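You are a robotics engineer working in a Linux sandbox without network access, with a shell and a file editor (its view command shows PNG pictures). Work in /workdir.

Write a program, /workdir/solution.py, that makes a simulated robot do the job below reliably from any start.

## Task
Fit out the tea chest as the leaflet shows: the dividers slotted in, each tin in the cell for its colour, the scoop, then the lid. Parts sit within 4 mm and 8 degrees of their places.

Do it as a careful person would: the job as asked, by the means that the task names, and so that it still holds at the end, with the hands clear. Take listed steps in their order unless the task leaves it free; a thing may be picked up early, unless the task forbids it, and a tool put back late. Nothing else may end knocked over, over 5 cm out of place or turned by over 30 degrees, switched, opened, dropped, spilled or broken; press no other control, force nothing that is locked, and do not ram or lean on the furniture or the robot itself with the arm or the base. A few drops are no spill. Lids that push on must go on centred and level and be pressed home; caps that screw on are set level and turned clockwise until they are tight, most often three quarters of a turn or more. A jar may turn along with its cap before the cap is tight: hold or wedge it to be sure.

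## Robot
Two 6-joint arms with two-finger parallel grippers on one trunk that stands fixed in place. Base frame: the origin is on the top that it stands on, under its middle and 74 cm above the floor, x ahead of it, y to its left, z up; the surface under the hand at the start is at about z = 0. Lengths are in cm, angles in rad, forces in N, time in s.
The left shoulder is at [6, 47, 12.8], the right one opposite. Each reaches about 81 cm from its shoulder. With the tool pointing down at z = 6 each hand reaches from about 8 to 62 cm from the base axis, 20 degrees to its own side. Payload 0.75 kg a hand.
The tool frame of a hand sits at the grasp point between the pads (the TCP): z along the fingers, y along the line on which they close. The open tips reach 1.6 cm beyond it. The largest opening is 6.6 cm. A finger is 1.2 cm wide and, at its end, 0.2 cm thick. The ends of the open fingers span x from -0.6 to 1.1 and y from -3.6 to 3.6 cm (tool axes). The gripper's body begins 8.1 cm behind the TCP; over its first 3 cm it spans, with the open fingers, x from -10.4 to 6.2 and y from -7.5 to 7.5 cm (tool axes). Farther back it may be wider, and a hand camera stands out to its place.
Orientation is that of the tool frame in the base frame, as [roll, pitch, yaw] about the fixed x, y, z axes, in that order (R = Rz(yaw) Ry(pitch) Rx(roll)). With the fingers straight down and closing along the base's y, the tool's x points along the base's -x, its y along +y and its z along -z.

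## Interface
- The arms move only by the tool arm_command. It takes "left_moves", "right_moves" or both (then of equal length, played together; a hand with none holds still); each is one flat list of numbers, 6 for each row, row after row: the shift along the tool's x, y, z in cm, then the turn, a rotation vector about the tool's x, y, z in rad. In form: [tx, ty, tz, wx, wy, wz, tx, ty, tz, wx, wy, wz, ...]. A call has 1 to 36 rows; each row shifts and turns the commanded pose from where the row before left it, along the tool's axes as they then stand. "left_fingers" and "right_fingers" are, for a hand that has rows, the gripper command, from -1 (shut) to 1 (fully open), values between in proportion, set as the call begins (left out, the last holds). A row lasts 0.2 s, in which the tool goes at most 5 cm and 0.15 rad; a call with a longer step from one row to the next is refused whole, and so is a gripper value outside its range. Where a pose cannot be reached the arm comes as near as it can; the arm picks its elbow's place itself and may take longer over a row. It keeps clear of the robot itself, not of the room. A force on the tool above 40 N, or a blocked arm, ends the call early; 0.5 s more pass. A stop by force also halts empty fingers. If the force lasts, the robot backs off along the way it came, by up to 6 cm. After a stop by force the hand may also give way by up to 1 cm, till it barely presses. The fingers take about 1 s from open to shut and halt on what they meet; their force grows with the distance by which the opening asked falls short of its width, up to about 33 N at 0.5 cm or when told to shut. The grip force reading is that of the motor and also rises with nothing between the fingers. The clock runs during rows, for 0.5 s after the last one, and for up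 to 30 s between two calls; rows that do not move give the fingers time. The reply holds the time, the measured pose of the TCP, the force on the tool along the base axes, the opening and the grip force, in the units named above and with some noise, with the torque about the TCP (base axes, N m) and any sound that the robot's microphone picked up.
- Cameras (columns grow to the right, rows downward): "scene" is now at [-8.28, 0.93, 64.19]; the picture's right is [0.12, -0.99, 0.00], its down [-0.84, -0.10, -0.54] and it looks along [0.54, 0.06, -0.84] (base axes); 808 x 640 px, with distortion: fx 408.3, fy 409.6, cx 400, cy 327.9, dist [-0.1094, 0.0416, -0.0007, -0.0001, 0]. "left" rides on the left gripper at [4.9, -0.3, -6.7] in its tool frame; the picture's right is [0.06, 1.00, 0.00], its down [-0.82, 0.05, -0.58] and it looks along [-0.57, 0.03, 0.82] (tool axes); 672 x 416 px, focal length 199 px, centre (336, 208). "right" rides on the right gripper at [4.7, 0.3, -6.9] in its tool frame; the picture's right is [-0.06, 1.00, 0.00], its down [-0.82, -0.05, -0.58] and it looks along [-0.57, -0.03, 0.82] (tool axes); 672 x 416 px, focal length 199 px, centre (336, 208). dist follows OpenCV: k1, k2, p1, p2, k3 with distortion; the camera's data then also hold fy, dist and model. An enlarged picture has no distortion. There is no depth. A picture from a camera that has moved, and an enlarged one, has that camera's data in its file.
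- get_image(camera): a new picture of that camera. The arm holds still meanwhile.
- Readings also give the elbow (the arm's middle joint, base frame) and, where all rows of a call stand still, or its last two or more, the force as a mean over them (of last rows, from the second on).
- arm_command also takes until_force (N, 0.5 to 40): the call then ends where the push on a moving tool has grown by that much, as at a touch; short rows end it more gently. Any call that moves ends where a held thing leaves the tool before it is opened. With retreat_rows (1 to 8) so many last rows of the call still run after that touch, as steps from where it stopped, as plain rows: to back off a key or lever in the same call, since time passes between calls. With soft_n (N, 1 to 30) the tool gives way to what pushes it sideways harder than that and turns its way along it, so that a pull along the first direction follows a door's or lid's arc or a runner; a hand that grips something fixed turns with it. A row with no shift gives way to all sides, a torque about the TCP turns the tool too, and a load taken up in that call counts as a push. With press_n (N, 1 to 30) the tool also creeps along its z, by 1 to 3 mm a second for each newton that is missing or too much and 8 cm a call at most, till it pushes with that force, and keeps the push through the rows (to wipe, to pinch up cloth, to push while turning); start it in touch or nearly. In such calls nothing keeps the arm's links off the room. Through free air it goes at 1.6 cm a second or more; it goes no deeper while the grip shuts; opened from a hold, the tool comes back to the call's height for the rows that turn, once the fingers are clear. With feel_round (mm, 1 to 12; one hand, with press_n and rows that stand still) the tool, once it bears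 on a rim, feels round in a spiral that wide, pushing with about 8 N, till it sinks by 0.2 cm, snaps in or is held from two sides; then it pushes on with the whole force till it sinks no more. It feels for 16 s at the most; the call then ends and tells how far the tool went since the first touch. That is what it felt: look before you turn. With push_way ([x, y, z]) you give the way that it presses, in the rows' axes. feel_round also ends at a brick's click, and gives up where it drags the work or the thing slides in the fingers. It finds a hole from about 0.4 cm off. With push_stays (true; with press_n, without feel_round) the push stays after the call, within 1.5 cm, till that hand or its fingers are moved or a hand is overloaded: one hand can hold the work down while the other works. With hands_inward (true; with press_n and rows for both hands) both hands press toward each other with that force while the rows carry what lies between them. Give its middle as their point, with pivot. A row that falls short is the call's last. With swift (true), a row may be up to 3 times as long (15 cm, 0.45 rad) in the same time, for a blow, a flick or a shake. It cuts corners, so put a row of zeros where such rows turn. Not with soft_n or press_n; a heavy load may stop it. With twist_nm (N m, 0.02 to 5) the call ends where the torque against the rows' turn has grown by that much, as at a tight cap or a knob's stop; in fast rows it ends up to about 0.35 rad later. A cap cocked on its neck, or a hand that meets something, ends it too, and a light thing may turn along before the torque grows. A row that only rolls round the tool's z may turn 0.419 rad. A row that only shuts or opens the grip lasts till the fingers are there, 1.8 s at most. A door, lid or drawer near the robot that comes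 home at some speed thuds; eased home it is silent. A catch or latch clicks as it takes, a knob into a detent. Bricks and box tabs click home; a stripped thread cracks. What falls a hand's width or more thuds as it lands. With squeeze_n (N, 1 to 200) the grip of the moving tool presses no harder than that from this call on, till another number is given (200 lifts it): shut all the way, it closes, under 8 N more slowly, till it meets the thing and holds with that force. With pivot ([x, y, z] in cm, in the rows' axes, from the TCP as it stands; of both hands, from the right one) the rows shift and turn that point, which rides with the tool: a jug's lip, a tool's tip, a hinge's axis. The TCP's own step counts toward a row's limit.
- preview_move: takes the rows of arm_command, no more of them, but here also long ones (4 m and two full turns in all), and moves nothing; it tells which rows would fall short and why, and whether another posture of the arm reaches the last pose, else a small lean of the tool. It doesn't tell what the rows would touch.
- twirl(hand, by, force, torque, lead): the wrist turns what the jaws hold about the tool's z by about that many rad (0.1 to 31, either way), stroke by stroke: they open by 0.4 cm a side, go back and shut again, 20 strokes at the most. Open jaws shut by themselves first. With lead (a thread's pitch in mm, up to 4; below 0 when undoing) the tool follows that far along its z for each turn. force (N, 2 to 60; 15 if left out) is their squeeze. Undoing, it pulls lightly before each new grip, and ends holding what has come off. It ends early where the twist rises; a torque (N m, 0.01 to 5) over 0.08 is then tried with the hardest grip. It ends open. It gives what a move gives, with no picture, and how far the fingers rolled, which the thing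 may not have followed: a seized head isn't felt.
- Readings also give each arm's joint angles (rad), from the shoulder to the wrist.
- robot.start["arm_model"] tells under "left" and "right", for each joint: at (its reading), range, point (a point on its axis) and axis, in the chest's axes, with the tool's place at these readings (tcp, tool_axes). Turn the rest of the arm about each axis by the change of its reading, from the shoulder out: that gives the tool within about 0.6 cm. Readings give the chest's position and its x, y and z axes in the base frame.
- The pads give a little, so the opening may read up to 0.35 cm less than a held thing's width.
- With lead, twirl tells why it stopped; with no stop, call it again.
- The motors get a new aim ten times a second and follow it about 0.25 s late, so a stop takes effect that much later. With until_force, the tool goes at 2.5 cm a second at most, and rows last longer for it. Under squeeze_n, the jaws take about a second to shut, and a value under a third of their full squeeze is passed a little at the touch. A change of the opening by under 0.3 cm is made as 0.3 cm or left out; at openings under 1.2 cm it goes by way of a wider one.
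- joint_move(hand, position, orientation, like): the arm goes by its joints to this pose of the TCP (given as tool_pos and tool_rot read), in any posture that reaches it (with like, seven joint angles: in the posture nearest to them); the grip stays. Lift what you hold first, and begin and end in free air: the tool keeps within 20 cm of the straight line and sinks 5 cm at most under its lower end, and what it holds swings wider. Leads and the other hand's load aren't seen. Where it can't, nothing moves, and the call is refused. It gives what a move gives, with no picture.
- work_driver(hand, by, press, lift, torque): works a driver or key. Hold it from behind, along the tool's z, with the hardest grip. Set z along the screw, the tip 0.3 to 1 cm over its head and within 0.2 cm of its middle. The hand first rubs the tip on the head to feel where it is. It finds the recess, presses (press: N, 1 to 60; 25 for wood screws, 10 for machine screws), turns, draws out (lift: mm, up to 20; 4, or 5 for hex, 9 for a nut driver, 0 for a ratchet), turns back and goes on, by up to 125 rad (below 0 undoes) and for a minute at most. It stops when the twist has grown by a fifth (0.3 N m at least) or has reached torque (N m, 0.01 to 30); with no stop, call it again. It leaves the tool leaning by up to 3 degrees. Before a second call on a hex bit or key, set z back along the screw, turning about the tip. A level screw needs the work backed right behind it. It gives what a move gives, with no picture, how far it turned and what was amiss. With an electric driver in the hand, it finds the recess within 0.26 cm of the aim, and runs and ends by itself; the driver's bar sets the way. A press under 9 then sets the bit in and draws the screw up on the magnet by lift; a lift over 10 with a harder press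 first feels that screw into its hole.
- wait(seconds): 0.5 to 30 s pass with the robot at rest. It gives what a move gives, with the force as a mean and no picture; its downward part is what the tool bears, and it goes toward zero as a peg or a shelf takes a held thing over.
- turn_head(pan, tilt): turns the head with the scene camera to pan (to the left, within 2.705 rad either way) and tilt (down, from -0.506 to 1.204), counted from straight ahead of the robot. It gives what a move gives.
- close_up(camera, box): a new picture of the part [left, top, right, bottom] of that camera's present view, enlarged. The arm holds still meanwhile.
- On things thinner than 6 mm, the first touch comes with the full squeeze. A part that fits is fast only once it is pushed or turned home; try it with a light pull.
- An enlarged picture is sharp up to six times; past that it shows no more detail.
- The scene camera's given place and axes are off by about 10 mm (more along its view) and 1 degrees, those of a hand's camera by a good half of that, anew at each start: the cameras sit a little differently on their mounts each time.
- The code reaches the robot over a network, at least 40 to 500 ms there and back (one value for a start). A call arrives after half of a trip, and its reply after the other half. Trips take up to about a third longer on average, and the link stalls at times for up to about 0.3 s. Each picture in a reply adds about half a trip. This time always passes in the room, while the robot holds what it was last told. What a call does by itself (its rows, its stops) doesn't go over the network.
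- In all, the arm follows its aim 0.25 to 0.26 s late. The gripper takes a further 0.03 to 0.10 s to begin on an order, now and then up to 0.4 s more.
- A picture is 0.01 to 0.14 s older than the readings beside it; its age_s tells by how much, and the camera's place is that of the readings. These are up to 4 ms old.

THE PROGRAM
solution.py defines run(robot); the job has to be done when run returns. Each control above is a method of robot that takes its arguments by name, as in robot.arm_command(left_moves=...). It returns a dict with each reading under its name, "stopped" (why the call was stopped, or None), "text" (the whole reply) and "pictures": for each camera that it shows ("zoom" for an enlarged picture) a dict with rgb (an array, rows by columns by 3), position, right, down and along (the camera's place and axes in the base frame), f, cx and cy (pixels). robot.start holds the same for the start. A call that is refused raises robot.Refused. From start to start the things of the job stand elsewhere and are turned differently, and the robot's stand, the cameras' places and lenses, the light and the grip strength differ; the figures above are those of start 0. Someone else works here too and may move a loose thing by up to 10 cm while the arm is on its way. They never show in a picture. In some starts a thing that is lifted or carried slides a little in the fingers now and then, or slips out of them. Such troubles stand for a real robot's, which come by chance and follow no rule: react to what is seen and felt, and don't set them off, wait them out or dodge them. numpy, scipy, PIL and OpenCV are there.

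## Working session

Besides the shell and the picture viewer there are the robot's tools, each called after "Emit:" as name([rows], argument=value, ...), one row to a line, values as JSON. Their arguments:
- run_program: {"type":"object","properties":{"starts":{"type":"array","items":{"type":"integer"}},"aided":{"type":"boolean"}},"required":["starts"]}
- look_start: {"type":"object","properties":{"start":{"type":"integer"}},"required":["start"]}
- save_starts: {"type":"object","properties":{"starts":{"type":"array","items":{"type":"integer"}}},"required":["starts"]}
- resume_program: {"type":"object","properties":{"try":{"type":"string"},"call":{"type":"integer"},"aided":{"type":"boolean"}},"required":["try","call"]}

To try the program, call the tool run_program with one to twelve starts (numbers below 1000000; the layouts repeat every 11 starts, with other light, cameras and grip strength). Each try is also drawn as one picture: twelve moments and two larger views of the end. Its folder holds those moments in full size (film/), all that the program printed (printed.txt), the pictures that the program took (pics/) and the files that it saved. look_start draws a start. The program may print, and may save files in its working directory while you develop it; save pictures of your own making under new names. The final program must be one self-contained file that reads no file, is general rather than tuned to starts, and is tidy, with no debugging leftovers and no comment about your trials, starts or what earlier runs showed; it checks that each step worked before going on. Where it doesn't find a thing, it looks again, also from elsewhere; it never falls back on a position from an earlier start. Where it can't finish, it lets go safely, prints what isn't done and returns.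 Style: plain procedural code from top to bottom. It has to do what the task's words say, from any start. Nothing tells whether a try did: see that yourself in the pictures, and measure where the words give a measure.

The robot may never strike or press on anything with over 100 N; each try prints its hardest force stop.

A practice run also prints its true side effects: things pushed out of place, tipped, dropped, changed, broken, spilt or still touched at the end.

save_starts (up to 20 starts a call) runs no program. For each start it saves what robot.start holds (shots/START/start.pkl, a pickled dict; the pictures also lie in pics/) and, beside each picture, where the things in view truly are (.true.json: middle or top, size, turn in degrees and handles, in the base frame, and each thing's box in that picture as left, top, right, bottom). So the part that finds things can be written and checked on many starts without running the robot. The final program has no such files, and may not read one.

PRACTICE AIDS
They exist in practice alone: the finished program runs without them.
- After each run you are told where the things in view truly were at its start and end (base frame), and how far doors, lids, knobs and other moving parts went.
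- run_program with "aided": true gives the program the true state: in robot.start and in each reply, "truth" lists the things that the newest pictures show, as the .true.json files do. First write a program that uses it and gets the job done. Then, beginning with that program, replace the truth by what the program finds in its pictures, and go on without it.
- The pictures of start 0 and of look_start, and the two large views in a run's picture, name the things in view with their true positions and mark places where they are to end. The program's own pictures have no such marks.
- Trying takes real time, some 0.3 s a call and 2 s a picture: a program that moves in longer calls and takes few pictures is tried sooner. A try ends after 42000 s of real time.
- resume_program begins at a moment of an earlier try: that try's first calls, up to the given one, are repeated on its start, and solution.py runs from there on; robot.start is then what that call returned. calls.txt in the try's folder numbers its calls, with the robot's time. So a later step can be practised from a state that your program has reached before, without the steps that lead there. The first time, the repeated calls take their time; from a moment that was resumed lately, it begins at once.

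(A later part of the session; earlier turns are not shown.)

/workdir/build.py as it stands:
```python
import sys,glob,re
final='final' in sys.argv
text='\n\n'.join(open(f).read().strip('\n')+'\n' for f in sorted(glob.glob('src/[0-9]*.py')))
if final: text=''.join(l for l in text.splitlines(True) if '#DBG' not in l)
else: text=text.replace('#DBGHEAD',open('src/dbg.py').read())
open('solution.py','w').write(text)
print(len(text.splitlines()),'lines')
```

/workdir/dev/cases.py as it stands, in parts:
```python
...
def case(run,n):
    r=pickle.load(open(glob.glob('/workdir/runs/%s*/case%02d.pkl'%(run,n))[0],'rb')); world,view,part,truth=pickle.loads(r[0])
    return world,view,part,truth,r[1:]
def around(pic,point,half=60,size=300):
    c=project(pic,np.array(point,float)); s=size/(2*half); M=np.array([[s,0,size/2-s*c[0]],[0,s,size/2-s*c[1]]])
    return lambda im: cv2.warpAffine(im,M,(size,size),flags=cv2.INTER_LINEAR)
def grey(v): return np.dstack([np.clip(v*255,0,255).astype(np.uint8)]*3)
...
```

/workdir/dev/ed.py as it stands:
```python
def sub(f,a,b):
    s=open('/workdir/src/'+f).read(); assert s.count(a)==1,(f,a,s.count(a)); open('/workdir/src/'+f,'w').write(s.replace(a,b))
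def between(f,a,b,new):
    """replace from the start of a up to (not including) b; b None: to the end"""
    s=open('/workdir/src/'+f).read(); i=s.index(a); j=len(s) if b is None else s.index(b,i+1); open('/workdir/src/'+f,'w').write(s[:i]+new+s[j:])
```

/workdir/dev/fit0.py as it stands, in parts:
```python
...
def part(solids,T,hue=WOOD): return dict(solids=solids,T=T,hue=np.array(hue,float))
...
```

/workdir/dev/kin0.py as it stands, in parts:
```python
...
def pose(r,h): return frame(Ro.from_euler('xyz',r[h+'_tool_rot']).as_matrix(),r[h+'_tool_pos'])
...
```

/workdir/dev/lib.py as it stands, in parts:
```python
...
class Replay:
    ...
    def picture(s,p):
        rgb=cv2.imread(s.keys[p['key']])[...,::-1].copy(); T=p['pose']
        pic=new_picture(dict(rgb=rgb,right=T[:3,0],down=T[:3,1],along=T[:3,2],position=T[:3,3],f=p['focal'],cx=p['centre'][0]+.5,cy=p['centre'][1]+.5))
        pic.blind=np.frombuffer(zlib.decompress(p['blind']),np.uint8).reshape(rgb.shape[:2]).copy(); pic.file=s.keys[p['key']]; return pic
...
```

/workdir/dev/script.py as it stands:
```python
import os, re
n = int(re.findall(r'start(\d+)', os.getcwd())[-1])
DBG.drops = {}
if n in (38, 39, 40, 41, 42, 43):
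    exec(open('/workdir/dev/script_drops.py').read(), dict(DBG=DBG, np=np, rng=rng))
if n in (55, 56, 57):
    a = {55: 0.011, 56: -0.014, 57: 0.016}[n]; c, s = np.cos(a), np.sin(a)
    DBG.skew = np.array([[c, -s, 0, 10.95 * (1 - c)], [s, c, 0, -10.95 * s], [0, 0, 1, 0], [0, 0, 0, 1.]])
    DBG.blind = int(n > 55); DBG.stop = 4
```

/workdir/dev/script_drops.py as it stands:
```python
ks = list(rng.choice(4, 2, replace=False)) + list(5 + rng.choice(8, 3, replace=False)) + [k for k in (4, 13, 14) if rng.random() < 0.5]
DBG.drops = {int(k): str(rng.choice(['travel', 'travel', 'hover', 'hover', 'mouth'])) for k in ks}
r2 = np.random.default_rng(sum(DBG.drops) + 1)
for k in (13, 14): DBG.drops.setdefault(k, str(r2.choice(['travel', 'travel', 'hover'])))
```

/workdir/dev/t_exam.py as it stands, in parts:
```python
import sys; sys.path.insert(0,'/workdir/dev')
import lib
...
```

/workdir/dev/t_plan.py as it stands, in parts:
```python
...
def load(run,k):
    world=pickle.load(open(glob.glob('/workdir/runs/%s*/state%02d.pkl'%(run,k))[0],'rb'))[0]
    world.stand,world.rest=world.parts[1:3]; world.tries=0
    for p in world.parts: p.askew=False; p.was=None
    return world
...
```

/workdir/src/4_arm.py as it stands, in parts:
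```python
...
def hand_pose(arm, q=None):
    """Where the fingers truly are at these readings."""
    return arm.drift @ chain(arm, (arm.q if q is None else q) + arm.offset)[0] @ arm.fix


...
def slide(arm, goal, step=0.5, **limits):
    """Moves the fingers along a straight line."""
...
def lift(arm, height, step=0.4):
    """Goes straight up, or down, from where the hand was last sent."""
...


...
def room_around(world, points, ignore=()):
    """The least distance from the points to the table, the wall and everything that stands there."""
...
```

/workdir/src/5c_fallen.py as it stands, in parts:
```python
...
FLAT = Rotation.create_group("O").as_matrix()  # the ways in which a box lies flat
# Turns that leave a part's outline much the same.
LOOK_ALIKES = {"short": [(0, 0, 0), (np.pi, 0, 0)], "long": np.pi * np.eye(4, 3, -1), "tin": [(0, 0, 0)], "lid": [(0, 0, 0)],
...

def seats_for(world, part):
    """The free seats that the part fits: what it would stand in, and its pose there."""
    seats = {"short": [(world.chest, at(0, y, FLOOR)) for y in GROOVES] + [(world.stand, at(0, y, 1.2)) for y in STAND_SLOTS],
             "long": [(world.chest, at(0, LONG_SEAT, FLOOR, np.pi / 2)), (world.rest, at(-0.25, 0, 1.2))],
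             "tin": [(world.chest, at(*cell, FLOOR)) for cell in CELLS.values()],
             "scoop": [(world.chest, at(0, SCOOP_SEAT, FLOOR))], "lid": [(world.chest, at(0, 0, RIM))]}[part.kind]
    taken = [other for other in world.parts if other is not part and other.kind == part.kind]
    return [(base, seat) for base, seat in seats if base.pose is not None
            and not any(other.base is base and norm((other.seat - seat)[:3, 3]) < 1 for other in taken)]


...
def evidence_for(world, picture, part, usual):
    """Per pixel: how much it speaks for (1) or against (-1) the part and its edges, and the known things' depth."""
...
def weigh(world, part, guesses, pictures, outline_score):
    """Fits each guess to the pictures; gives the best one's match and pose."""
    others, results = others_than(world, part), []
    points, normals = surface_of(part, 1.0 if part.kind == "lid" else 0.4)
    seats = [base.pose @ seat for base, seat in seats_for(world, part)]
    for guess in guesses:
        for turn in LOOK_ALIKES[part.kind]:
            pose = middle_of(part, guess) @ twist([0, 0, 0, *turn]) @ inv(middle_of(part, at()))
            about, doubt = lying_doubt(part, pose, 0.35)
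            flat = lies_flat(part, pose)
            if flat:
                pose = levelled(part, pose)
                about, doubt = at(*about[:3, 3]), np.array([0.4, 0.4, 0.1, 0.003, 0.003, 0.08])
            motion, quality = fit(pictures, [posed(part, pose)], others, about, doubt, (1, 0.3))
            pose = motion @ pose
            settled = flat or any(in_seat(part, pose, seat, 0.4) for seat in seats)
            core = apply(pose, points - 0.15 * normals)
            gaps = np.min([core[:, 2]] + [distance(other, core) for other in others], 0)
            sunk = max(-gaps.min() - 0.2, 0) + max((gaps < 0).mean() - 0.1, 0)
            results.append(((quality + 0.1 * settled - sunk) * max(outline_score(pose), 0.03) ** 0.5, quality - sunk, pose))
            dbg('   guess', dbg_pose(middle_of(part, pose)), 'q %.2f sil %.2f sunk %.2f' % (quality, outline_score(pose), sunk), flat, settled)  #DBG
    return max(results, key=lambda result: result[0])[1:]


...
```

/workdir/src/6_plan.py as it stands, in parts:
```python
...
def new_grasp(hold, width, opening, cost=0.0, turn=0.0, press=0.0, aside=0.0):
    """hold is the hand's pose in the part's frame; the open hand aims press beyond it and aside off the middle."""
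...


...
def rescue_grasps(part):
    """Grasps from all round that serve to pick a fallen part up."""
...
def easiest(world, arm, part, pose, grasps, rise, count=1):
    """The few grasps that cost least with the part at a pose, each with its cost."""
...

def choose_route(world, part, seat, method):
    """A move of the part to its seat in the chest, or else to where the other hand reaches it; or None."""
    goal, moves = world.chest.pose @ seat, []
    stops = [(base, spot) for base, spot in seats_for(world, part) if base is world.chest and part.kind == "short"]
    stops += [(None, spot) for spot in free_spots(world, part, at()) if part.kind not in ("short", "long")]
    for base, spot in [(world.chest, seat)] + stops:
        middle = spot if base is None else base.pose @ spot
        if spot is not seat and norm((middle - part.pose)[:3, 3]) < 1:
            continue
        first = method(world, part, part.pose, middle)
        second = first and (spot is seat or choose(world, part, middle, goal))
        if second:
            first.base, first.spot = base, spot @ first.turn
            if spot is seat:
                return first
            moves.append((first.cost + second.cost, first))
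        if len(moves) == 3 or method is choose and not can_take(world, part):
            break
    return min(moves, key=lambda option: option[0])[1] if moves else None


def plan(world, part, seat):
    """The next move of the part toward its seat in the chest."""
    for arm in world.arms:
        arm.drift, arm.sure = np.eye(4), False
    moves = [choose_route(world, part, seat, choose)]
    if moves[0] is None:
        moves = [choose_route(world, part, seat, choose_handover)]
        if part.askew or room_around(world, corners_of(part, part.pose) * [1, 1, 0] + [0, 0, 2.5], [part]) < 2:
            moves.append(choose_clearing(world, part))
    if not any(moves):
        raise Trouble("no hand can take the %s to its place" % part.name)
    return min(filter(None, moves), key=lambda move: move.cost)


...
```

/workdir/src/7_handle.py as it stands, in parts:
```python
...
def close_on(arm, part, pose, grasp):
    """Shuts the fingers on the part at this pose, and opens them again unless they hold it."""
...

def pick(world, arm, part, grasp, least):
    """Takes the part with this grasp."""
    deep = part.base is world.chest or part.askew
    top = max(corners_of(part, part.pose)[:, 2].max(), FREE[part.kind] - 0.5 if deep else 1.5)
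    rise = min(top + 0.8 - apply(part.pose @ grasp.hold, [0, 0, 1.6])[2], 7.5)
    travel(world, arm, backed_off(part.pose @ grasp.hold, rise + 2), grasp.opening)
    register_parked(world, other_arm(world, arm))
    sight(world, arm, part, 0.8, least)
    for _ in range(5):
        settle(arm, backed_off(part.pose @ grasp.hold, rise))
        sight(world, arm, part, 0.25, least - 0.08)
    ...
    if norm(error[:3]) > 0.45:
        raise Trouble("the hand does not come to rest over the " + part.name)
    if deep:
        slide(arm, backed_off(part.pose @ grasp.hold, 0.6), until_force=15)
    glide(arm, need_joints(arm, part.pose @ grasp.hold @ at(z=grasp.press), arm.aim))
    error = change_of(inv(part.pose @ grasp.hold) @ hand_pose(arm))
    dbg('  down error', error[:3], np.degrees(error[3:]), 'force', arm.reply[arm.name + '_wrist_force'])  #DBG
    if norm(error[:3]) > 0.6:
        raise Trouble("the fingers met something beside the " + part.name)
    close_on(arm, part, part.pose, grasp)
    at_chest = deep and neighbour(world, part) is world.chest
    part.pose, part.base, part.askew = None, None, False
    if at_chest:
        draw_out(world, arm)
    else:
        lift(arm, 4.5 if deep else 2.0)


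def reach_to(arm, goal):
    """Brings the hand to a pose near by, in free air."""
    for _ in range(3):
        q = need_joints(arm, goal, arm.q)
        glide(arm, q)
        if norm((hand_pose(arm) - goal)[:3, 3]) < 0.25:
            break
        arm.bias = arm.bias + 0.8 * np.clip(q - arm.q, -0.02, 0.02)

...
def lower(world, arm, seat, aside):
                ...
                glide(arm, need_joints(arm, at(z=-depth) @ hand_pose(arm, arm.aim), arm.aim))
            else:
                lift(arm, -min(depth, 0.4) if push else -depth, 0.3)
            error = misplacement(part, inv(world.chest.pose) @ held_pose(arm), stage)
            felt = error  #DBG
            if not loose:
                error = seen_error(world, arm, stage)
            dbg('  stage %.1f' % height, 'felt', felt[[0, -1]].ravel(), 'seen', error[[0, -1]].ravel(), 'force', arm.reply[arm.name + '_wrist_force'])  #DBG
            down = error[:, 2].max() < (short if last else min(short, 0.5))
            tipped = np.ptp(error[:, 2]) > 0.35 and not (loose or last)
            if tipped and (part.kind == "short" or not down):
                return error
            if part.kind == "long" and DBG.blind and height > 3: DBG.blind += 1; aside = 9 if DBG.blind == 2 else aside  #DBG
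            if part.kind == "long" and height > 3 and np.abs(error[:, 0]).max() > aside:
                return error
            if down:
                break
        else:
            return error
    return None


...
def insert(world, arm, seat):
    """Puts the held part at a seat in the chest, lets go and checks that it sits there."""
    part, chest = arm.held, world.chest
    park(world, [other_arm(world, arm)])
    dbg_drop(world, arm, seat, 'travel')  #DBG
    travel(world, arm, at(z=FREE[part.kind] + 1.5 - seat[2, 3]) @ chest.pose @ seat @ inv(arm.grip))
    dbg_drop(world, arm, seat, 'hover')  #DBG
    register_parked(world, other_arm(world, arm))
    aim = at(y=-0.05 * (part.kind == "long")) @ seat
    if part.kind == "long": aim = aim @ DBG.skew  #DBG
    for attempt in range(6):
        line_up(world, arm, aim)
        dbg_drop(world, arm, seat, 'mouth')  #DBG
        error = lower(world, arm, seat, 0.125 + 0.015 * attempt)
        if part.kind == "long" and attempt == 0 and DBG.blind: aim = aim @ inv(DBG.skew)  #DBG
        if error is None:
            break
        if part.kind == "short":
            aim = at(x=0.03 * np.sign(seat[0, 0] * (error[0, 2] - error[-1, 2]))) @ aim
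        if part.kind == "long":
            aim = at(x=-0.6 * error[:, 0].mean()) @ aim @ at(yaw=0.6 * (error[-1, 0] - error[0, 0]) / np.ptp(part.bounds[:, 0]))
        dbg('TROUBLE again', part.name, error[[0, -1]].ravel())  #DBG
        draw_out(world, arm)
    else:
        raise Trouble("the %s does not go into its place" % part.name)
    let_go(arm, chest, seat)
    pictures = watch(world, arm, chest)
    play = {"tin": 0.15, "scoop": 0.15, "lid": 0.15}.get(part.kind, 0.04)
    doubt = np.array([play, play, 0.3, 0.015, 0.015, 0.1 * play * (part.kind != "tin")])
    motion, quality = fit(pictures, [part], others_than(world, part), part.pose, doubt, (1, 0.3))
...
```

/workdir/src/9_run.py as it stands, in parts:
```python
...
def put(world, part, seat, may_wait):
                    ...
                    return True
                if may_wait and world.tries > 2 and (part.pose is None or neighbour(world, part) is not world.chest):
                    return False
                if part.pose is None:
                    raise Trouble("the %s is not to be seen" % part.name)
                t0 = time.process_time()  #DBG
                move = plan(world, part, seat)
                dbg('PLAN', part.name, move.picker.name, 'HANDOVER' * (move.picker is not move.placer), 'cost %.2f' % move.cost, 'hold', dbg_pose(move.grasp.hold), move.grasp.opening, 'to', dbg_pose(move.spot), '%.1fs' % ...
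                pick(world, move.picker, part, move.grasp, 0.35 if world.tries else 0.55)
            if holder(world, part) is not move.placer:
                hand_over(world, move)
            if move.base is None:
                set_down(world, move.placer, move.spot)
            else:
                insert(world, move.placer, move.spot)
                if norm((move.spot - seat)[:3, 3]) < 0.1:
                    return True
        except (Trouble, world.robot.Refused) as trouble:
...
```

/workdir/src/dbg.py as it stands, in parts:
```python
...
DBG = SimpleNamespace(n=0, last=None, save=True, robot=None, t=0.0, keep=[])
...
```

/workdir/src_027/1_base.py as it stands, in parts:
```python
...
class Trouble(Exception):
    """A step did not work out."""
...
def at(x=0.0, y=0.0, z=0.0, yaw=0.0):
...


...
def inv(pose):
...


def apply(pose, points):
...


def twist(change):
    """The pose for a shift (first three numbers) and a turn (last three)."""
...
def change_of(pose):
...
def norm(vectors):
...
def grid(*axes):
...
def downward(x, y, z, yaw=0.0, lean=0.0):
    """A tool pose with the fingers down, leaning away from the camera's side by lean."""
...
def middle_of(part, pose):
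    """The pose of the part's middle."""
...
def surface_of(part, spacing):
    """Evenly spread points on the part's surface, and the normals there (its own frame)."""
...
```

```bash
cd /workdir && python3 - <<E
import cv2,glob,numpy as np
ims=[cv2.imread(glob.glob('runs/029_start56/f%d_*'%n)[0]) for n in (264,272)]
ims=[cv2.resize(i,None,fx=0.62,fy=0.62,interpolation=cv2.INTER_AREA) for i in ims]
w=max(i.shape[1] for i in ims)
cv2.imwrite('/tmp/v.png',np.vstack([np.pad(i,((0,0),(0,w-i.shape[1]),(0,0))) for i in ims]))
E
cat src/2_vision.py
```

```text
# ---------------------------------------------------------------- pictures and edge fitting

CORNERS = grid(*[(0, 1)] * 3)


def new_picture(shot):
    """blind marks what the robot itself hides."""
    axes = Rotation.from_matrix(np.array([shot["right"], shot["down"], shot["along"]]).T).as_matrix()
    logs = np.log(cv2.GaussianBlur(shot["rgb"].astype(np.float32), (0, 0), 0.7) + 10)
    tones = np.dstack([logs.mean(2), logs[..., 0] - logs[..., 1], logs[..., 2] - logs[..., 1]])
    return SimpleNamespace(pose=frame(axes, shot["position"]), focal=shot["f"], tones=tones,
                           rgb=shot["rgb"],  #DBG
                           centre=np.array([shot["cx"], shot["cy"]]) - 0.5, size=np.array(logs.shape[1::-1]),
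                           blind=np.zeros(logs.shape[:2], np.uint8))


def project(picture, points):
    local = apply(inv(picture.pose), points)
    return local[..., :2] / np.maximum(local[..., 2:], 0.05) * picture.focal + picture.centre


def rays_of(picture, pixels):
    return unit(np.c_[(pixels - picture.centre) / picture.focal, np.ones(len(pixels))] @ picture.pose[:3, :3].T)


def sample(image, pixels, outside=None):
    border = dict(borderMode=cv2.BORDER_REPLICATE) if outside is None else dict(borderValue=outside)
    return cv2.remap(image, np.clip(pixels, -9, 9000).astype(np.float32), None, cv2.INTER_LINEAR, **border)


def paint(picture, mask, points, margin):
    """Marks in mask the picture of the points' convex hull, widened by margin pixels."""
    depth = apply(inv(picture.pose), points)[:, 2] - 0.3
    cuts = [points[i] + (points[j] - points[i]) * depth[i] / (depth[i] - depth[j])
            for i in np.flatnonzero(depth > 0) for j in np.flatnonzero(depth <= 0)]
    if (depth > 0).any():
        pixels = project(picture, np.vstack([points[depth > 0], *cuts]))
        hull = cv2.convexHull(np.rint(pixels).astype(np.int32))
        cv2.fillConvexPoly(mask, hull, 1)
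        cv2.polylines(mask, [hull], True, 1, 2 * int(margin) + 1)


def slabs(bounds, origin, ways):
    """Along each axis (rows), where each ray (columns) enters and leaves the bounds."""
    low, high = (bounds - origin)[..., None] / ways
    return np.minimum(low, high), np.maximum(low, high)


def cast(parts, eye, rays):
    """For each ray: depth, surface normal and index of the part it meets first (-1: the table)."""
    depth = np.where(rays[:, 2] < -1e-6, -eye[2] / np.minimum(rays[:, 2], -1e-6), 1e3)
    normal, owner = np.tile([0.0, 0, 1], (len(rays), 1)), np.full(len(rays), -1)
    for index, part in enumerate(parts):
        origin, ways = apply(inv(part.pose), eye), part.pose[:3, :3].T @ rays.T
        ways[np.abs(ways) < 1e-9] = 1e-9
        near, far = slabs(part.bounds, origin, ways)
        passing = np.flatnonzero(near.max(0) < far.min(0))
        ways = np.ascontiguousarray(ways[:, passing])
        for shape, bounds in part.solids if len(passing) else ():
            near, far = slabs(bounds, origin, ways)
            if shape == "cylinder":
                offset, radius = origin[:2] - bounds.mean(0)[:2], (bounds[1, 0] - bounds[0, 0]) / 2
                a, b = ways[0] ** 2 + ways[1] ** 2, offset @ ways[:2]
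                square = b * b - a * (offset @ offset - radius ** 2)
                root = np.sqrt(np.maximum(square, 0))
                near[0], far[0] = np.where(square > 0, (-b - root) / a, 1e6), (root - b) / a
                near[1], far[1] = -1e6, 1e6
            entry = near.max(0)
            hit = np.flatnonzero(entry < far.min(0))
            hit = hit[(entry[hit] > 0) & (entry[hit] < depth[passing[hit]])]
            if len(hit):
                face = near[:, hit].argmax(0)
                normals = -np.eye(3)[face] * np.sign(ways[:, hit].T)
                if shape == "cylinder":
                    normals[face == 0, :2] = unit(offset + (ways[:2, hit] * entry[hit]).T)[face == 0]
                depth[passing[hit]], owner[passing[hit]] = entry[hit], index
                normal[passing[hit]] = normals @ part.pose[:3, :3].T
    return depth, normal, owner


def box_edges(bounds):
    """Start and span of each edge of a box."""
    corners = np.where(CORNERS, bounds[1], bounds[0])
    return [np.hstack([corners[CORNERS[:, axis] == 0], np.tile(span, (4, 1))])
            for axis, span in enumerate(np.diag(bounds[1] - bounds[0])) if span[axis] > 0.3]


def outline(part, eye, spacing):
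    """Points and directions along all the part's edges, spacing rad apart as seen from eye."""
    eye = apply(inv(part.pose), eye)
    points, ways, lines = [], [], [np.zeros((0, 6))]
    for shape, bounds in part.solids:
        if shape == "box":
            lines += box_edges(bounds)
            continue
        middle, (low, high), radius = bounds.mean(0), bounds[:, 2], (bounds[1, 0] - bounds[0, 0]) / 2
        count = max(8, int(2 * np.pi * radius / (spacing * norm(middle - eye))))
        angles = np.arange(count) * 2 * np.pi / count
        for z in (low, high):
            points.append([*middle[:2], z] + radius * np.c_[np.cos(angles), np.sin(angles), 0 * angles])
            ways.append(np.c_[-np.sin(angles), np.cos(angles), 0 * angles])
        away = (eye - middle)[:2]
        for side in (1, -1) if norm(away) > radius else ():
            angle = np.arctan2(away[1], away[0]) + side * np.arccos(radius / norm(away))
            foot = middle[:2] + radius * np.array([np.cos(angle), np.sin(angle)])
            lines.append([[*foot, low, 0, 0, high - low]])
    starts, spans = np.split(np.vstack(lines), 2, axis=1)
    counts = np.maximum(norm(spans) / (spacing * np.maximum(norm(starts + spans / 2 - eye), 5)), 1).astype(int)
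    line = np.repeat(np.arange(len(counts)), counts)
    shares = (np.arange(len(line)) - (np.cumsum(counts) - counts)[line] + 0.5) / counts[line]
    points.append(starts[line] + spans[line] * shares[:, None])
    ways.append(unit(spans)[line])
    return apply(part.pose, np.vstack(points)), np.vstack(ways) @ part.pose[:3, :3].T


def visible_edges(picture, moving, still):
    """Where the picture should show edges of the moving parts, and with what step in colour."""
    eye, parts = picture.pose[:3, 3], moving + still
    apparent = norm(np.ptp(moving[0].bounds, axis=0)) / norm(moving[0].pose[:3, 3] - eye)
    spacing = np.clip(apparent / 30, 2 / picture.focal, 6 / picture.focal)
    points, ways = map(np.vstack, zip(*[outline(part, eye, spacing) for part in moving]))
    pixels = project(picture, points)
    keep = (apply(inv(picture.pose), points)[:, 2] > 1.5) & ((pixels > 3) & (pixels < picture.size - 4)).all(1)
    keep[keep] = picture.blind[pixels[keep, 1].astype(int), pixels[keep, 0].astype(int)] == 0
    points, ways, pixels = points[keep], ways[keep], pixels[keep]
    along = unit(project(picture, points + 0.01 * ways) - pixels)
    across = np.c_[-along[:, 1], along[:, 0]]
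    rays = rays_of(picture, np.vstack([pixels + step * across for step in (0.002, -0.002, 1.5, -1.5)]))
    depth, normal, owner = (np.stack(np.split(values, 4)) for values in cast(parts, eye, rays))
    keep = np.abs(depth[:2].min(0) - norm(points - eye)) < 0.06
    keep &= ((normal[0] * normal[1]).sum(1) < 0.8) | (owner[0] != owner[1]) | (np.abs(depth[0] - depth[1]) > 1)
    keep &= ((owner[:2] == owner[2:]) & ((normal[:2] * normal[2:]).sum(2) > 0.5)).all(0)
    colours = np.array([COLOURS[part.colour] for part in parts] + [COLOURS["table"]])
    step = colours[owner[0]] - colours[owner[1]]
    step[:, 0] += 0.4 * (normal[0, :, 2] - normal[1, :, 2])
    return SimpleNamespace(picture=picture, points=points[keep], pixels=pixels[keep], along=along[keep],
                           across=across[keep], step=step[keep])


def responses(edges, reach):
    """How much the picture looks like each edge, up to reach pixels to either side of it."""
    pixels = edges.pixels[:, None] + edges.across[:, None] * np.arange(-reach - 1, reach + 2)[:, None]
    tones = sum(sample(edges.picture.tones, pixels + shift * edges.along[:, None]) for shift in (-2, 0, 2)) / 3
    slope, hue = tones[:, 2:] - tones[:, :-2], edges.step[:, None, 1:]
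    colour = np.maximum((slope[..., 1:] * unit(hue)).sum(2), 0) / np.maximum(norm(hue), 0.2)
    light = np.abs(slope[..., 0]) * np.where(slope[..., 0] * edges.step[:, :1] < 0, 0.4, 1)
    strength = np.where(norm(hue) > 0.25, 2.5 * colour + 0.3 * light, 3 * light)
    return strength / (strength + 0.35) * (sample(edges.picture.blind, pixels[:, 1:-1], 1) == 0)


def search_shifts(slopes, response, spread, start, rng):
    """Random search, coarse to fine, for the change of pose that lays most edges on responses."""
    chosen = rng.permutation(len(slopes))[:300]
    slopes, response = slopes[chosen], response[chosen].astype(np.float32)
    reach, size = response.shape[1] // 2, len(start)
    cloud = np.vstack([np.zeros(size), rng.normal(size=(1500, size)) * spread])
    for blur in np.geomspace(max(reach / 8, 1), 0.8, 6):
        soft = cv2.GaussianBlur(cv2.dilate(response, np.ones((1, 2 * int(blur / 2) + 1))), (0, 1), blur)
        soft -= soft.mean(1, keepdims=True)
        soft[:, [0, -1]] = 0
        shifts = np.clip(np.rint(cloud @ slopes.T).astype(int) + reach, 0, 2 * reach)
        score = soft[np.arange(len(soft)), shifts].mean(1) / (soft.max(1).mean() + 1e-6)
        best = cloud[np.argsort(0.004 * ((cloud + start) ** 2).sum(1) - score)[:40]]
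        stiffness = slopes.T @ slopes / len(slopes) * size / (1.2 * blur) ** 2 + np.eye(size) * 4 / spread ** 2
        jitter = rng.normal(size=(800, size)) @ np.linalg.cholesky(np.linalg.inv(stiffness)).T
        cloud = np.vstack([best, best[(rng.random(800) ** 2 * 40).astype(int)] + jitter])
    return best[0]


def refine_shifts(slopes, response, start):
    """Least squares to the nearest peaks; gives the change and which edges found a peak."""
    left, middle, right = response[:, :-2], response[:, 1:-1], response[:, 2:]
    peaks = middle * ((middle >= left) & (middle > right) & (middle > 0.2))
    places = np.arange(middle.shape[1]) - middle.shape[1] // 2
    places = places + 0.5 * (left - right) / np.minimum(left - 2 * middle + right, -1e-6)
    change, rows = np.zeros(len(start)), np.arange(len(slopes))
    for width in (2.2, 1.5, 1.1, 1.1):
        misses = places - (slopes @ change)[:, None]
        weights = peaks * np.exp(-0.5 * (misses / width) ** 2)
        nearest = weights.argmax(1)
        weight, miss = weights[rows, nearest], misses[rows, nearest]
        stiffness = slopes.T @ (slopes * weight[:, None]) / 4 + np.eye(len(start))
        change += np.linalg.solve(stiffness, slopes.T @ (weight * miss) / 4 - start - change)
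    return change, (weight > 0.15) & (np.abs(miss) < 1.2)


def fit(pictures, moving, still, about, doubt, spreads=(1, 0.3, 0.1)):
    """Moves some parts together till their edges match the pictures.

    doubt holds the likely shifts and turns in the axes of the pose about. Gives the motion (base
    frame) and the share of the expected edges that were found.
    """
    dbg_keep(pictures, moving, still, about, doubt, spreads)  #DBG
    basis = np.diag(doubt)[:, np.flatnonzero(doubt)]
    state, rng, found = np.zeros(basis.shape[1]), np.random.default_rng(0), []
    for spread in (*spreads, 0, 0, 0):
        motion = about @ twist(basis @ state) @ inv(about)
        moved = [posed(part, motion @ part.pose) for part in moving]
        views = [visible_edges(picture, moved, still) for picture in pictures]
        views = [edges for edges in views if len(edges.points)]
        if sum(len(edges.points) for edges in views) < 10:
            DBG.n += 1  #DBG
            return np.eye(4), 0.0
        nudges = [about @ twist(basis @ (state + 1e-3 * one)) @ inv(motion @ about) for one in np.eye(len(state))]
        slopes = np.vstack([np.stack([((project(e.picture, apply(nudge, e.points)) - e.pixels) * e.across).sum(1)
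                                      for nudge in nudges], 1) for e in views]) * 1e3
        reach = int(np.clip(2.5 * spread * np.median(norm(slopes)), 4, 70))
        response = np.vstack([responses(edges, reach) for edges in views])
        if spread:
            state += search_shifts(slopes, response, spread, state, rng)
        else:
            change, found = refine_shifts(slopes, response, state)
            state += change
    dbg_fit(moving, views, found, basis @ state)  #DBG
    return about @ twist(basis @ state) @ inv(about), found.mean()


def fit_fingers(pictures, gap, guess):
    """The camera's pose in the fingers' own frame, from their dark outline in a mean picture."""
    image = np.mean([picture.tones[..., 0] for picture in pictures], 0).astype(np.float32)
    view = SimpleNamespace(**vars(pictures[0]))
    lines = []
    for side in (1, -1):
        tip, low, high = (finger_points(gap, side, (height,)) for height in (0, 3, 4))
        lines += [(tip[1], low[1]), (tip[2], tip[0]), (high[2], tip[2])]
    shares = np.linspace(0.1, 0.9, 12)[:, None]
    signs = np.repeat([1, -1], 3 * len(shares))[:, None]
    ends = np.array([start + shares * (end - start) + 0.01 * k * (end - start) for k in (0, 1) for start, end in lines])
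    doubt = np.array([0.8, 0.8, 0.8, 0.012, 0.012, 0.012])

    def contrast(state, soft, width):
        view.pose = guess @ twist(state * doubt)
        pixels, ahead = project(view, ends).reshape(2, -1, 2)
        outward = signs * unit(ahead - pixels) @ [[0, -1], [1, 0]]
        light, dark = sample(soft, np.stack([pixels + width * outward, pixels - width * outward]))
        return np.minimum(light - dark, 1).mean() - 0.002 * state @ state

    rng = np.random.default_rng(0)
    cloud = rng.normal(size=(1500, 6))
    for width in (8, 6, 4, 3, 2, 1.5, 1, 1, 1, 1):
        soft = cv2.GaussianBlur(image, (0, 0), width * 0.8)
        best = cloud[np.argsort([-contrast(state, soft, width) for state in cloud])[:25]]
        cloud = np.vstack([best, rng.multivariate_normal(best[:8].mean(0), 1.5 * np.cov(best.T), 500)])
    return guess @ twist(best[0] * doubt), contrast(best[0], image, 2.5)
```

View /tmp/v.png

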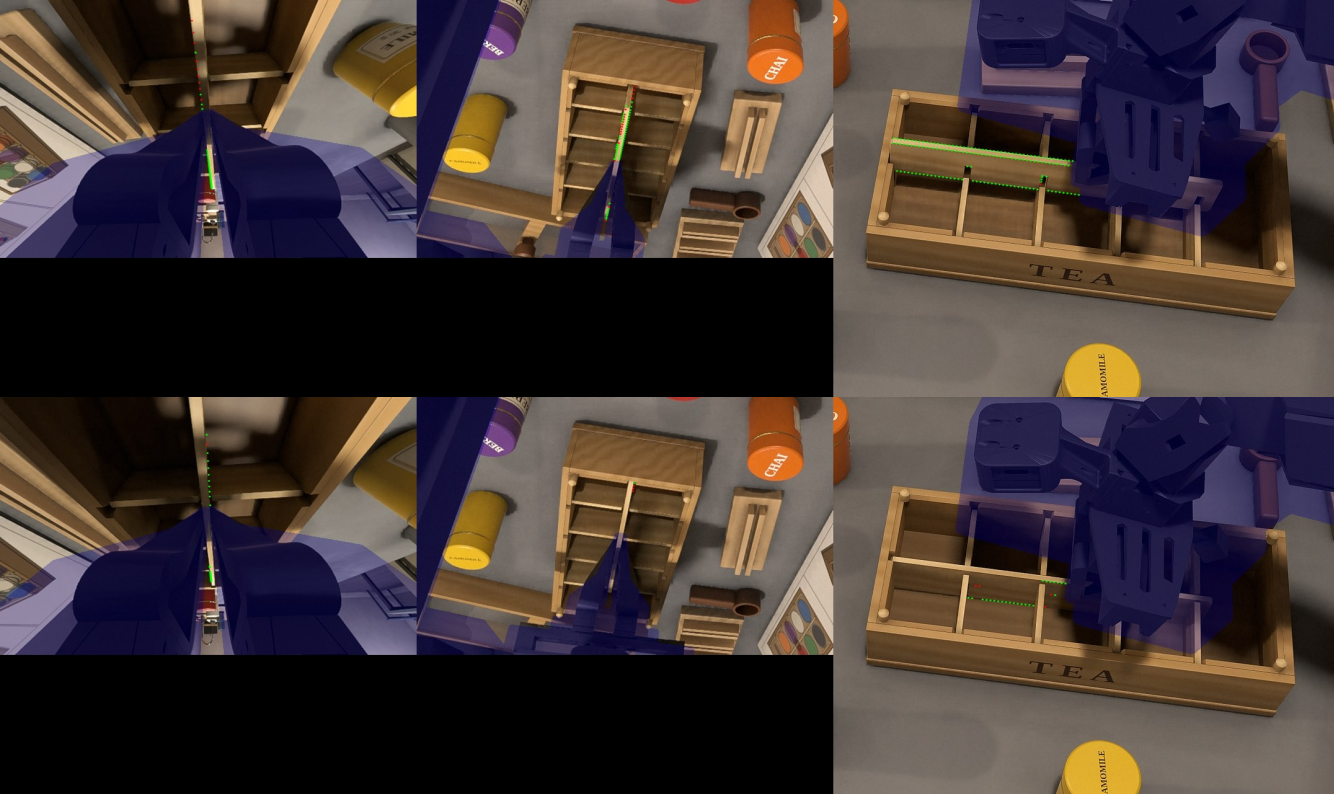

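```bash
cd /workdir && cat > /tmp/t.py <<'E'
import pickle,numpy as np
f=open('runs/029_start56/fits.pkl','rb')
while True:
    try: r=pickle.load(f)
    except EOFError: break
    if r[0] in (220,236,252,260,264,268,272,276,280): A=r[4][:3,:3]; print(r[0], '%.1e'%np.abs(A@A.T-np.eye(3)).max())
E
python3 /tmp/t.py; cat > /tmp/e.py <<'E'
import sys; sys.path.insert(0,'/workdir/dev')
from ed import *
sub('2_vision.py','    basis = np.diag(doubt)[:, np.flatnonzero(doubt)]\n','    about = twist(change_of(about))  # exactly rigid, or rounding errors would grow from fit to fit\n    basis = np.diag(doubt)[:, np.flatnonzero(doubt)]\n')
f='7_handle.py'
between(f,'            down = error[:, 2].max()','        else:\n            return error\n    return None','''            if part.kind == "short" and not last and np.ptp(error[:, 2]) > 0.35:
                return error
            if part.kind == "long" and DBG.blind and height > 3: DBG.blind += 1; aside = 9 if DBG.blind == 2 else aside  #DBG
            if part.kind == "long" and not last:
                if error[:, 2].max() > 0.32 or height > 3 and np.abs(error[:, 0]).max() > aside:
                    return error
            if error[:, 2].max() < (short if last else min(short, 0.5)):
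                break
''')
sub(f,'0.125 + 0.015 * attempt','0.105 + 0.01 * attempt')
sub(f,'''            aim = at(x=-0.6 * error[:, 0].mean()) @ aim @ at(yaw=0.6 * (error[-1, 0] - error[0, 0]) / np.ptp(part.bounds[:, 0]))
''','''            skew = (error[-1, 0] - error[0, 0]) / np.ptp(part.bounds[:, 0])
            aim = at(x=-error[:, 0].mean() / 2) @ aim @ at(yaw=skew / 2)
''')
sub(f,'for attempt in range(6):\n        line_up','for attempt in range(7):\n        line_up')
E
python3 /tmp/e.py; python3 build.py; grep -E "CASE|SEARCHED|guess" runs/029_start40/log.txt | awk '$1>1100 && $1<1145' | sed 's/  */ /g' | cut -c1-120 | head -30; cat dev/t_exam.py; python3 - <<'E'
import sys; sys.path.insert(0,'/workdir/dev')
from cases import *
w,v,p,t,rest=case('029_start40',18); pics,pose,ch=rest
m=np.array([29.7,-28,3.]); out=[]
e=evidence_for(w,v.picture,p,True)
for pic,im in [(v.picture,v.picture.rgb),(v.picture,grey(e.area/2+.5))]+[(q,q.rgb) for q in pics]:
    half=20*pic.focal/norm(m-pic.pose[:3,3]); out.append(around(pic,m,half,260)(im))
cv2.imwrite('/tmp/v.png',np.hstack(out)[...,::-1])
E
```

```text
220 1.1e-16
236 5.0e-20
252 7.2e-07
260 6.5e-06
264 1.9e-05
268 5.9e-05
272 1.8e-04
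276 1.8e-04
280 1.8e-04
2252 lines
 1110 CASE 12 lid [('(29.45 -27.65 2.69 | -176.6 3.8 -110.0)', 0.65)]
 1110 guess (29.89 -28.24 1.83 | -175.2 0.5 -109.6) q 0.83 sil 0.72 sunk 0.55 False False
 1110 guess (29.90 -28.25 1.81 | -175.1 0.5 -109.6) q 0.82 sil 0.72 sunk 0.56 False False
 1110 guess (29.90 -28.24 1.83 | 175.1 -0.6 70.4) q 0.83 sil 0.72 sunk 0.55 False False
 1110 guess (29.90 -28.25 1.81 | 175.1 -0.4 70.4) q 0.82 sil 0.72 sunk 0.57 False False
 1110 guess (29.90 -28.25 1.81 | 175.1 -0.4 70.4) q 0.82 sil 0.72 sunk 0.57 False False
 1110 guess (29.01 -27.67 2.48 | -179.9 0.2 -111.3) q 0.47 sil 0.56 sunk 0.00 True True
 1110 CASE 13 lid [('(29.39 -27.71 2.70 | -175.6 1.3 -109.7)', 0.6)]
 1110 guess (29.90 -28.25 1.82 | -175.1 0.5 -109.6) q 0.82 sil 0.65 sunk 0.55 False False
 1110 guess (29.89 -28.24 1.84 | -175.2 0.5 -109.6) q 0.82 sil 0.65 sunk 0.54 False False
 1110 guess (29.90 -28.25 1.82 | -175.1 0.5 -109.6) q 0.82 sil 0.65 sunk 0.56 False False
 1110 guess (29.89 -28.24 1.84 | -175.1 0.6 -109.6) q 0.82 sil 0.65 sunk 0.54 False False
 1110 guess (29.91 -28.25 1.81 | -175.1 0.5 -109.6) q 0.82 sil 0.65 sunk 0.57 False False
 1110 guess (28.84 -27.74 2.57 | -179.8 0.1 -110.2) q 0.48 sil 0.52 sunk 0.00 True True
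 1110 CASE 14 lid [('(29.36 -27.69 2.70 | -175.7 2.1 -109.7)', 0.6)]
 1110 guess (29.89 -28.24 1.83 | -175.1 0.5 -109.6) q 0.82 sil 0.65 sunk 0.55 False False
 1110 guess (29.90 -28.25 1.82 | -175.1 0.4 -109.6) q 0.82 sil 0.65 sunk 0.56 False False
 1110 guess (29.88 -28.23 1.85 | -175.2 0.6 -109.6) q 0.83 sil 0.65 sunk 0.52 False False
 1110 guess (29.89 -28.23 1.84 | -175.2 0.6 -109.6) q 0.82 sil 0.65 sunk 0.54 False False
 1110 guess (29.90 -28.24 1.82 | -175.1 0.5 -109.6) q 0.82 sil 0.65 sunk 0.56 False False
 1110 guess (28.85 -27.74 2.56 | -179.8 0.1 -110.2) q 0.48 sil 0.52 sunk 0.00 True True
 1110 SEARCHED lid (28.84 -27.74 2.60 | -180.0 0.0 -110.2) None q 0.48
 1140 CASE 15 lid [('(29.42 -27.69 2.69 | 175.8 -2.3 70.5)', 0.67)]
 1140 guess (29.90 -28.24 1.83 | 175.1 -0.5 70.4) q 0.82 sil 0.72 sunk 0.55 False False
 1140 guess (29.91 -28.25 1.81 | 175.1 -0.5 70.4) q 0.82 sil 0.72 sunk 0.57 False False
 1140 guess (29.88 -28.22 1.86 | -175.2 0.7 -109.6) q 0.82 sil 0.72 sunk 0.52 False False
 1140 guess (29.90 -28.25 1.82 | 175.1 -0.5 70.4) q 0.82 sil 0.72 sunk 0.56 False False
 1140 guess (29.89 -28.24 1.83 | 175.2 -0.6 70.4) q 0.82 sil 0.72 sunk 0.54 False False
 1140 guess (28.86 -27.75 2.55 | 179.8 -0.1 69.8) q 0.48 sil 0.55 sunk 0.00 True True
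 1140 CASE 16 lid [('(29.34 -27.75 2.69 | -175.7 1.6 -109.3)', 0.6)]
import sys; sys.path.insert(0,'/workdir/dev')
import lib
from cases import *
def test(a,verbose=False):
    run,n=a.split(':'); w,v,p,t,rest=case(run,int(n))
    if len(rest)<3: return
    pics,pose,ch=rest
    known=[middle_of(o,o.pose)[:3,3] for o in w.parts if o is not p and o.kind==p.kind and o.pose is not None]
    t=[x for x in t if not any(norm(k-x['centre'])<1.5 for k in known)]
    if not t: return
    w.fixtures[0]=posed(new_part('robot','robot','black',[s for s in w.fixtures[0].solids if s[1][1,2]<40]),at())
    c=np.array(t[0]['centre'])+np.r_[w.chest.pose[:2,3]-[5*round((w.chest.pose[0,3]-.5)/5)+.5,5*round(w.chest.pose[1,3]/5)],0]
    def lc(world,part):
        if len(pics)<2: return []
        set_pose(w,w.chest,ch); return pics
    lib.look_closely=lc; v.zoom=lambda a:pics[0]; lib.dbg=print if verbose else (lambda *a:0); t0=time.time()
    r=examine(w,v,p,evidence_for(w,v.picture,p,v.usual),shape_of(p))
    if r is None: print(a,'none'); return
    print(a,p.name[:9],len(pics),c,t[0]['tilt'],'old %.1f'%norm(middle_of(p,pose)[:3,3]-c),'NEW %.1f tilt %.0f q %.2f'%(norm(middle_of(p,r[1])[:3,3]-c),tilt_of(p,r[1]),r[0]),'%.0fs'%(time.time()-t0),flush=True)
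if __name__=='__main__':
    for a in sys.argv[1:]:
        if a!='v': test(a,'v' in sys.argv)
```

View /tmp/v.png

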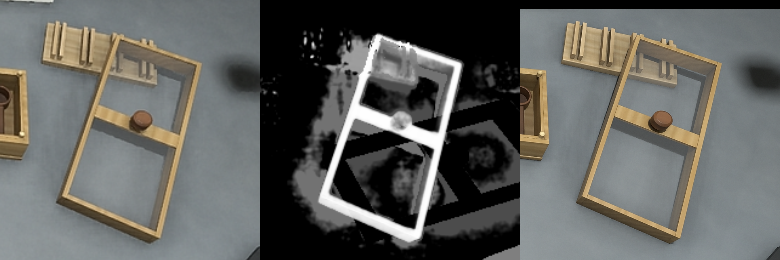

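```bash
cd /workdir && cat res.py && cat > /tmp/e.py <<'E'
import sys; sys.path.insert(0,'/workdir/dev')
from ed import *
f='5c_fallen.py'
between(f,'# Turns that leave','def seats_for','''# Turns about a part's middle that leave its outline much the same.
LOOK_ALIKES = {"short": [(np.pi, 0, 0)], "long": np.pi * np.eye(3), "tin": [], "lid": [(0, np.pi, 0)],
               "scoop": np.pi * np.vstack([np.eye(3), [(0.5, 0, 0), (-0.5, 0, 0)]])}


''')
sub(f,'''    for guess in guesses:
        for turn in LOOK_ALIKES[part.kind]:
            pose = middle_of(part, guess) @ twist([0, 0, 0, *turn]) @ inv(middle_of(part, at()))
''','''    pivot = at(z=1.425) if part.kind == "lid" else middle_of(part, at())  # the lid's is that of its frame
    for guess in guesses:
        for turn in [(0, 0, 0), *LOOK_ALIKES[part.kind]]:
            pose = guess @ pivot @ twist([0, 0, 0, *turn]) @ inv(pivot)
''')
f='6_plan.py'
sub(f,'def choose_route','''def choose_drag(world, part):
    """A way to draw a flat divider out of a narrow place with the shut fingertips, or None."""
    rescues, length = rescue_grasps(part), np.arctan2(part.pose[1, 0], part.pose[0, 0])
    points, options = apply(at(z=0.3) @ part.pose, surface_of(part, 0.4)[0][::5]), []
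    for reach, angle in grid((1.3, 3, 6), length + np.arange(8) * np.pi / 4):
        shift = reach * at(yaw=angle)[:3, 0]
        if room_around(world, np.vstack(points + np.linspace(shift / 3, shift, 3)[:, None]), [part]) > 0.1:
            spot = at(*shift) @ part.pose
            options += [(cost + 0.1 * reach, spot) for arm in world.arms for cost, _ in easiest(world, arm, part, spot, rescues, 4.5)]
    x, y = apply(part.pose, [0.8, 0, 1.4])[:2]
    touches = [new_grasp(inv(part.pose) @ downward(x, y, 0.4, yaw, lean) @ at(z=-1.6), 0, 0, lean, press=0.45)
               for yaw, lean in grid(np.arange(8) * np.pi / 4, (0, 0.3, 0.5))]
    touches = [(cost, arm, grasp) for arm in world.arms for cost, grasp in easiest(world, arm, part, part.pose, touches, 4.5, 4)]
    for _, spot in sorted(options, key=lambda option: option[0]):
        for cost, arm, grasp in sorted(touches, key=lambda option: option[0]):
            if easiest(world, arm, part, spot, [grasp], 4.5):
                return SimpleNamespace(cost=cost, picker=arm, placer=None, grasp=grasp, spot=spot)
    return None


def choose_route''')
sub(f,'''    if not any(moves):
        raise''','''    if not any(moves) and part.kind in ("short", "long") and abs(part.pose[2, 1]) > 0.99 and not part.askew:
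        moves.append(choose_drag(world, part))
    if not any(moves):
        raise''')
f='7_handle.py'
sub(f,'''def pick(world, arm, part, grasp, least):
    """Takes the part with this grasp."""
    deep =''','''def reach_down(world, arm, part, grasp):
    """Brings the open fingers down to their place on the part."""
    least = 0.35 if world.tries else 0.55
    deep =''')
sub(f,'''        raise Trouble("the fingers met something beside the " + part.name)
    close_on(arm, part, part.pose, grasp)
''','''        raise Trouble("the fingers met something beside the " + part.name)


def drag(world, arm, part, grasp, spot):
    """Presses the shut fingertips on a flat part and draws it toward a spot; it has to be found anew after that."""
    shift = (spot - part.pose)[:3, 3]
    reach_down(world, arm, part, grasp)
    part.pose = None
    slide(arm, at(*shift) @ hand_pose(arm, arm.aim), 0.25)
    lift(arm, 3.0)


def pick(world, arm, part, grasp):
    """Takes the part with this grasp."""
    reach_down(world, arm, part, grasp)
    close_on(arm, part, part.pose, grasp)
    deep = part.base is world.chest or part.askew
''')
f='9_run.py'
sub(f,'''                pick(world, move.picker, part, move.grasp, 0.35 if world.tries else 0.55)
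''','''                if move.placer is None:
                    drag(world, move.picker, part, move.grasp, move.spot)
                    continue
                pick(world, move.picker, part, move.grasp)
''')
E
python3 /tmp/e.py; python3 build.py; python3 dev/t_exam.py 029_start40:12 029_start40:18 028_start38:17 028_start38:20; ls runs/029_start39/*.pkl | tr '\n' ' '; python3 dev/t_pl.py 029_start39:1
```

```text
import sys,pickle,shutil,glob
d=glob.glob('runs/%s*'%sys.argv[1])[0]; f=d+'/state%02d.pkl'%int(sys.argv[2])
shutil.copy(f,'resume.pkl'); t=pickle.load(open(f,'rb'))[2]
print(d,[l for l in open(d+'/calls.txt') if 'wait' in l and abs(float(l.split()[1])-t)<0.4])
2294 lines
029_start40:12 lid 1 [ 30.02 -28.27   3.9 ] 5 old 1.8 NEW 0.4 tilt 5 q 0.89 8s
029_start40:18 lid 1 [ 30.02 -28.27   3.9 ] 5 old 1.9 NEW 0.4 tilt 5 q 0.90 7s
028_start38:17 lid 1 [27.   -8.11  5.1 ] 25 old 12.7 NEW 12.7 tilt 76 q 0.35 7s
028_start38:20 lid 3 [27.   -8.11  5.1 ] 25 old 0.2 NEW 0.2 tilt 25 q 0.82 27s
runs/029_start39/case01.pkl runs/029_start39/case02.pkl runs/029_start39/case03.pkl runs/029_start39/case04.pkl runs/029_start39/case05.pkl runs/029_start39/case06.pkl runs/029_start39/case07.pkl runs/029_start39/fits.pkl runs/029_start39/state00.pkl runs/029_start39/state01.pkl runs/029_start39/state02.pkl runs/029_start39/state03.pkl Traceback (most recent call last):
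  File "/workdir/dev/t_pl.py", line 11, in <module>
    m=plan(w,p,seat); print(a,m.picker.name,m.placer.name,'%.2f'%m.cost,dbg_pose(m.grasp.hold),m.grasp.opening,m.grasp.press,m.base and m.base.name,dbg_pose(m.spot),'%.1fs'%(time.time()-t0))
                                            ^^^^^^^^^^^^^
AttributeError: 'NoneType' object has no attribute 'name'
```

```bash
cd /workdir && echo "DBG.drops = {}; DBG.stop = 12" > dev/script.py && python3 res.py 029_start39 3 && cat > /tmp/t.py <<'E'
import sys; sys.path.insert(0,'/workdir/dev')
from cases import *
w,k,t=pickle.load(open('resume.pkl','rb')); print(k,t,[(s.base and s.base.name) for s in w.shorts]); w.waiting=None
pickle.dump((w,1,t),open('resume.pkl','wb'))
E
python3 /tmp/t.py; sed -i 's/DBG.stop = 12/DBG.stop = 2/' dev/script.py; awk '$2>1098 && $2<1112' runs/029_start40/calls.txt | cut -c1-60
```

```text
runs/029_start39 ['229 349.3 s wait\n']
3 349.3 ['chest', None, 'chest', 'chest']
801 1100.5 s arm_command
802 1101.5 s arm_command
803 1103.2 s arm_command
804 1104.6 s arm_command
805 1107.3 s wait
806 1110.4 s arm_command
807 1110.5 s close_up
808 1111.0 s close_up
809 1111.6 s close_up
```

Emit:
resume_program(try="runs/029_start39", call=229, aided=true)

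```text
start 39: the program crashed; ended at 349 s after 0 calls; force stops 0; side effects: none; picture: runs/030_start39/film.png
truly, at the start (base frame, cm): short divider middle [43.7, -23.5, 2.9], turned 7.0 degrees; short divider middle [44.2, -27.9, 2.9], turned 7.0 degrees; short divider middle [44.7, -32.3, 2.9], turned 7.0 degrees; short divider middle [45.2, -36.7, 2.9], turned 7.0 degrees; long divider middle [46.0, 1.6, 2.9], turned -83.0 degrees; black tea tin middle [30.7, 35.8, 3.1], turned -98.0 degrees; green tea tin middle [20.3, 36.4, 3.1], turned -31.0 degrees; red tea tin middle [32.2, 25.3, 3.1], turned 126.0 degrees; yellow tea tin middle [58.5, 21.6, 3.1], turned 169.0 degrees; blue tea tin middle [43.4, 27.0, 3.1], turned 85.0 degrees; white tea tin middle [45.8, 19.0, 3.1], turned -131.0 degrees; purple tea tin middle [18.0, 8.8, 3.1], turned -180.0 degrees; orange tea tin middle [41.3, 45.5, 3.1], turned -65.0 degrees; tea scoop middle [45.2, -14.1, 1.0], turned -82.0 degrees; chest lid middle [22.6, -24.4, 2.7], turned 1.0 degrees; tea chest middle [30.5, 0.0, 3.0], turned -90.0 degrees
truly, at the end (base frame, cm): short divider middle [30.6, 7.7, 2.7], turned 0.0 degrees; short divider middle [41.6, 2.0, 0.2], turned -84.0 degrees; short divider middle [30.6, -2.7, 2.7], turned 0.0 degrees; short divider middle [30.6, -7.9, 2.7], turned 0.0 degrees; long divider middle [46.0, 1.6, 2.9], turned -83.0 degrees; black tea tin middle [30.7, 35.8, 3.1], turned -98.0 degrees; green tea tin middle [20.3, 36.4, 3.1], turned -31.0 degrees; red tea tin middle [32.2, 25.3, 3.1], turned 126.0 degrees; yellow tea tin middle [58.5, 21.6, 3.1], turned 169.0 degrees; blue tea tin middle [43.4, 27.0, 3.1], turned 85.0 degrees; white tea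 tin middle [45.8, 19.0, 3.1], turned -131.0 degrees; purple tea tin middle [18.0, 8.8, 3.1], turned -180.0 degrees; orange tea tin middle [41.3, 45.5, 3.1], turned -65.0 degrees; tea scoop middle [45.2, -14.1, 1.0], turned -82.0 degrees; chest lid middle [22.6, -24.4, 2.7], turned 1.0 degrees; tea chest middle [30.5, -0.1, 3.0], turned -90.0 degrees
Traceback (most recent call last):
  File "solution.py", line 2266, in run
    world = new_world(robot)
  File "solution.py", line 956, in new_world
    world = SimpleNamespace(robot=robot, arms=[new_arm(robot, name) for name in ("left", "right")],
                                               ~~~~~~~^^^^^^^^^^^^^
  File "solution.py", line 672, in new_arm
    arm.mount = inv(arm.read) @ new_picture(robot.start["pictures"][name]).pose
                                            ~~~~~~~~~~~~~~~~~~~~~~~^^^^^^
KeyError: 'left'
```

```bash
cd /workdir && echo "real_new_world = new_world; new_world = lambda robot: real_new_world(robot) if robot.start['time_s'] < 1 else None  #DBG" >> src/9_run.py && python3 build.py
```

```text
2295 lines
```

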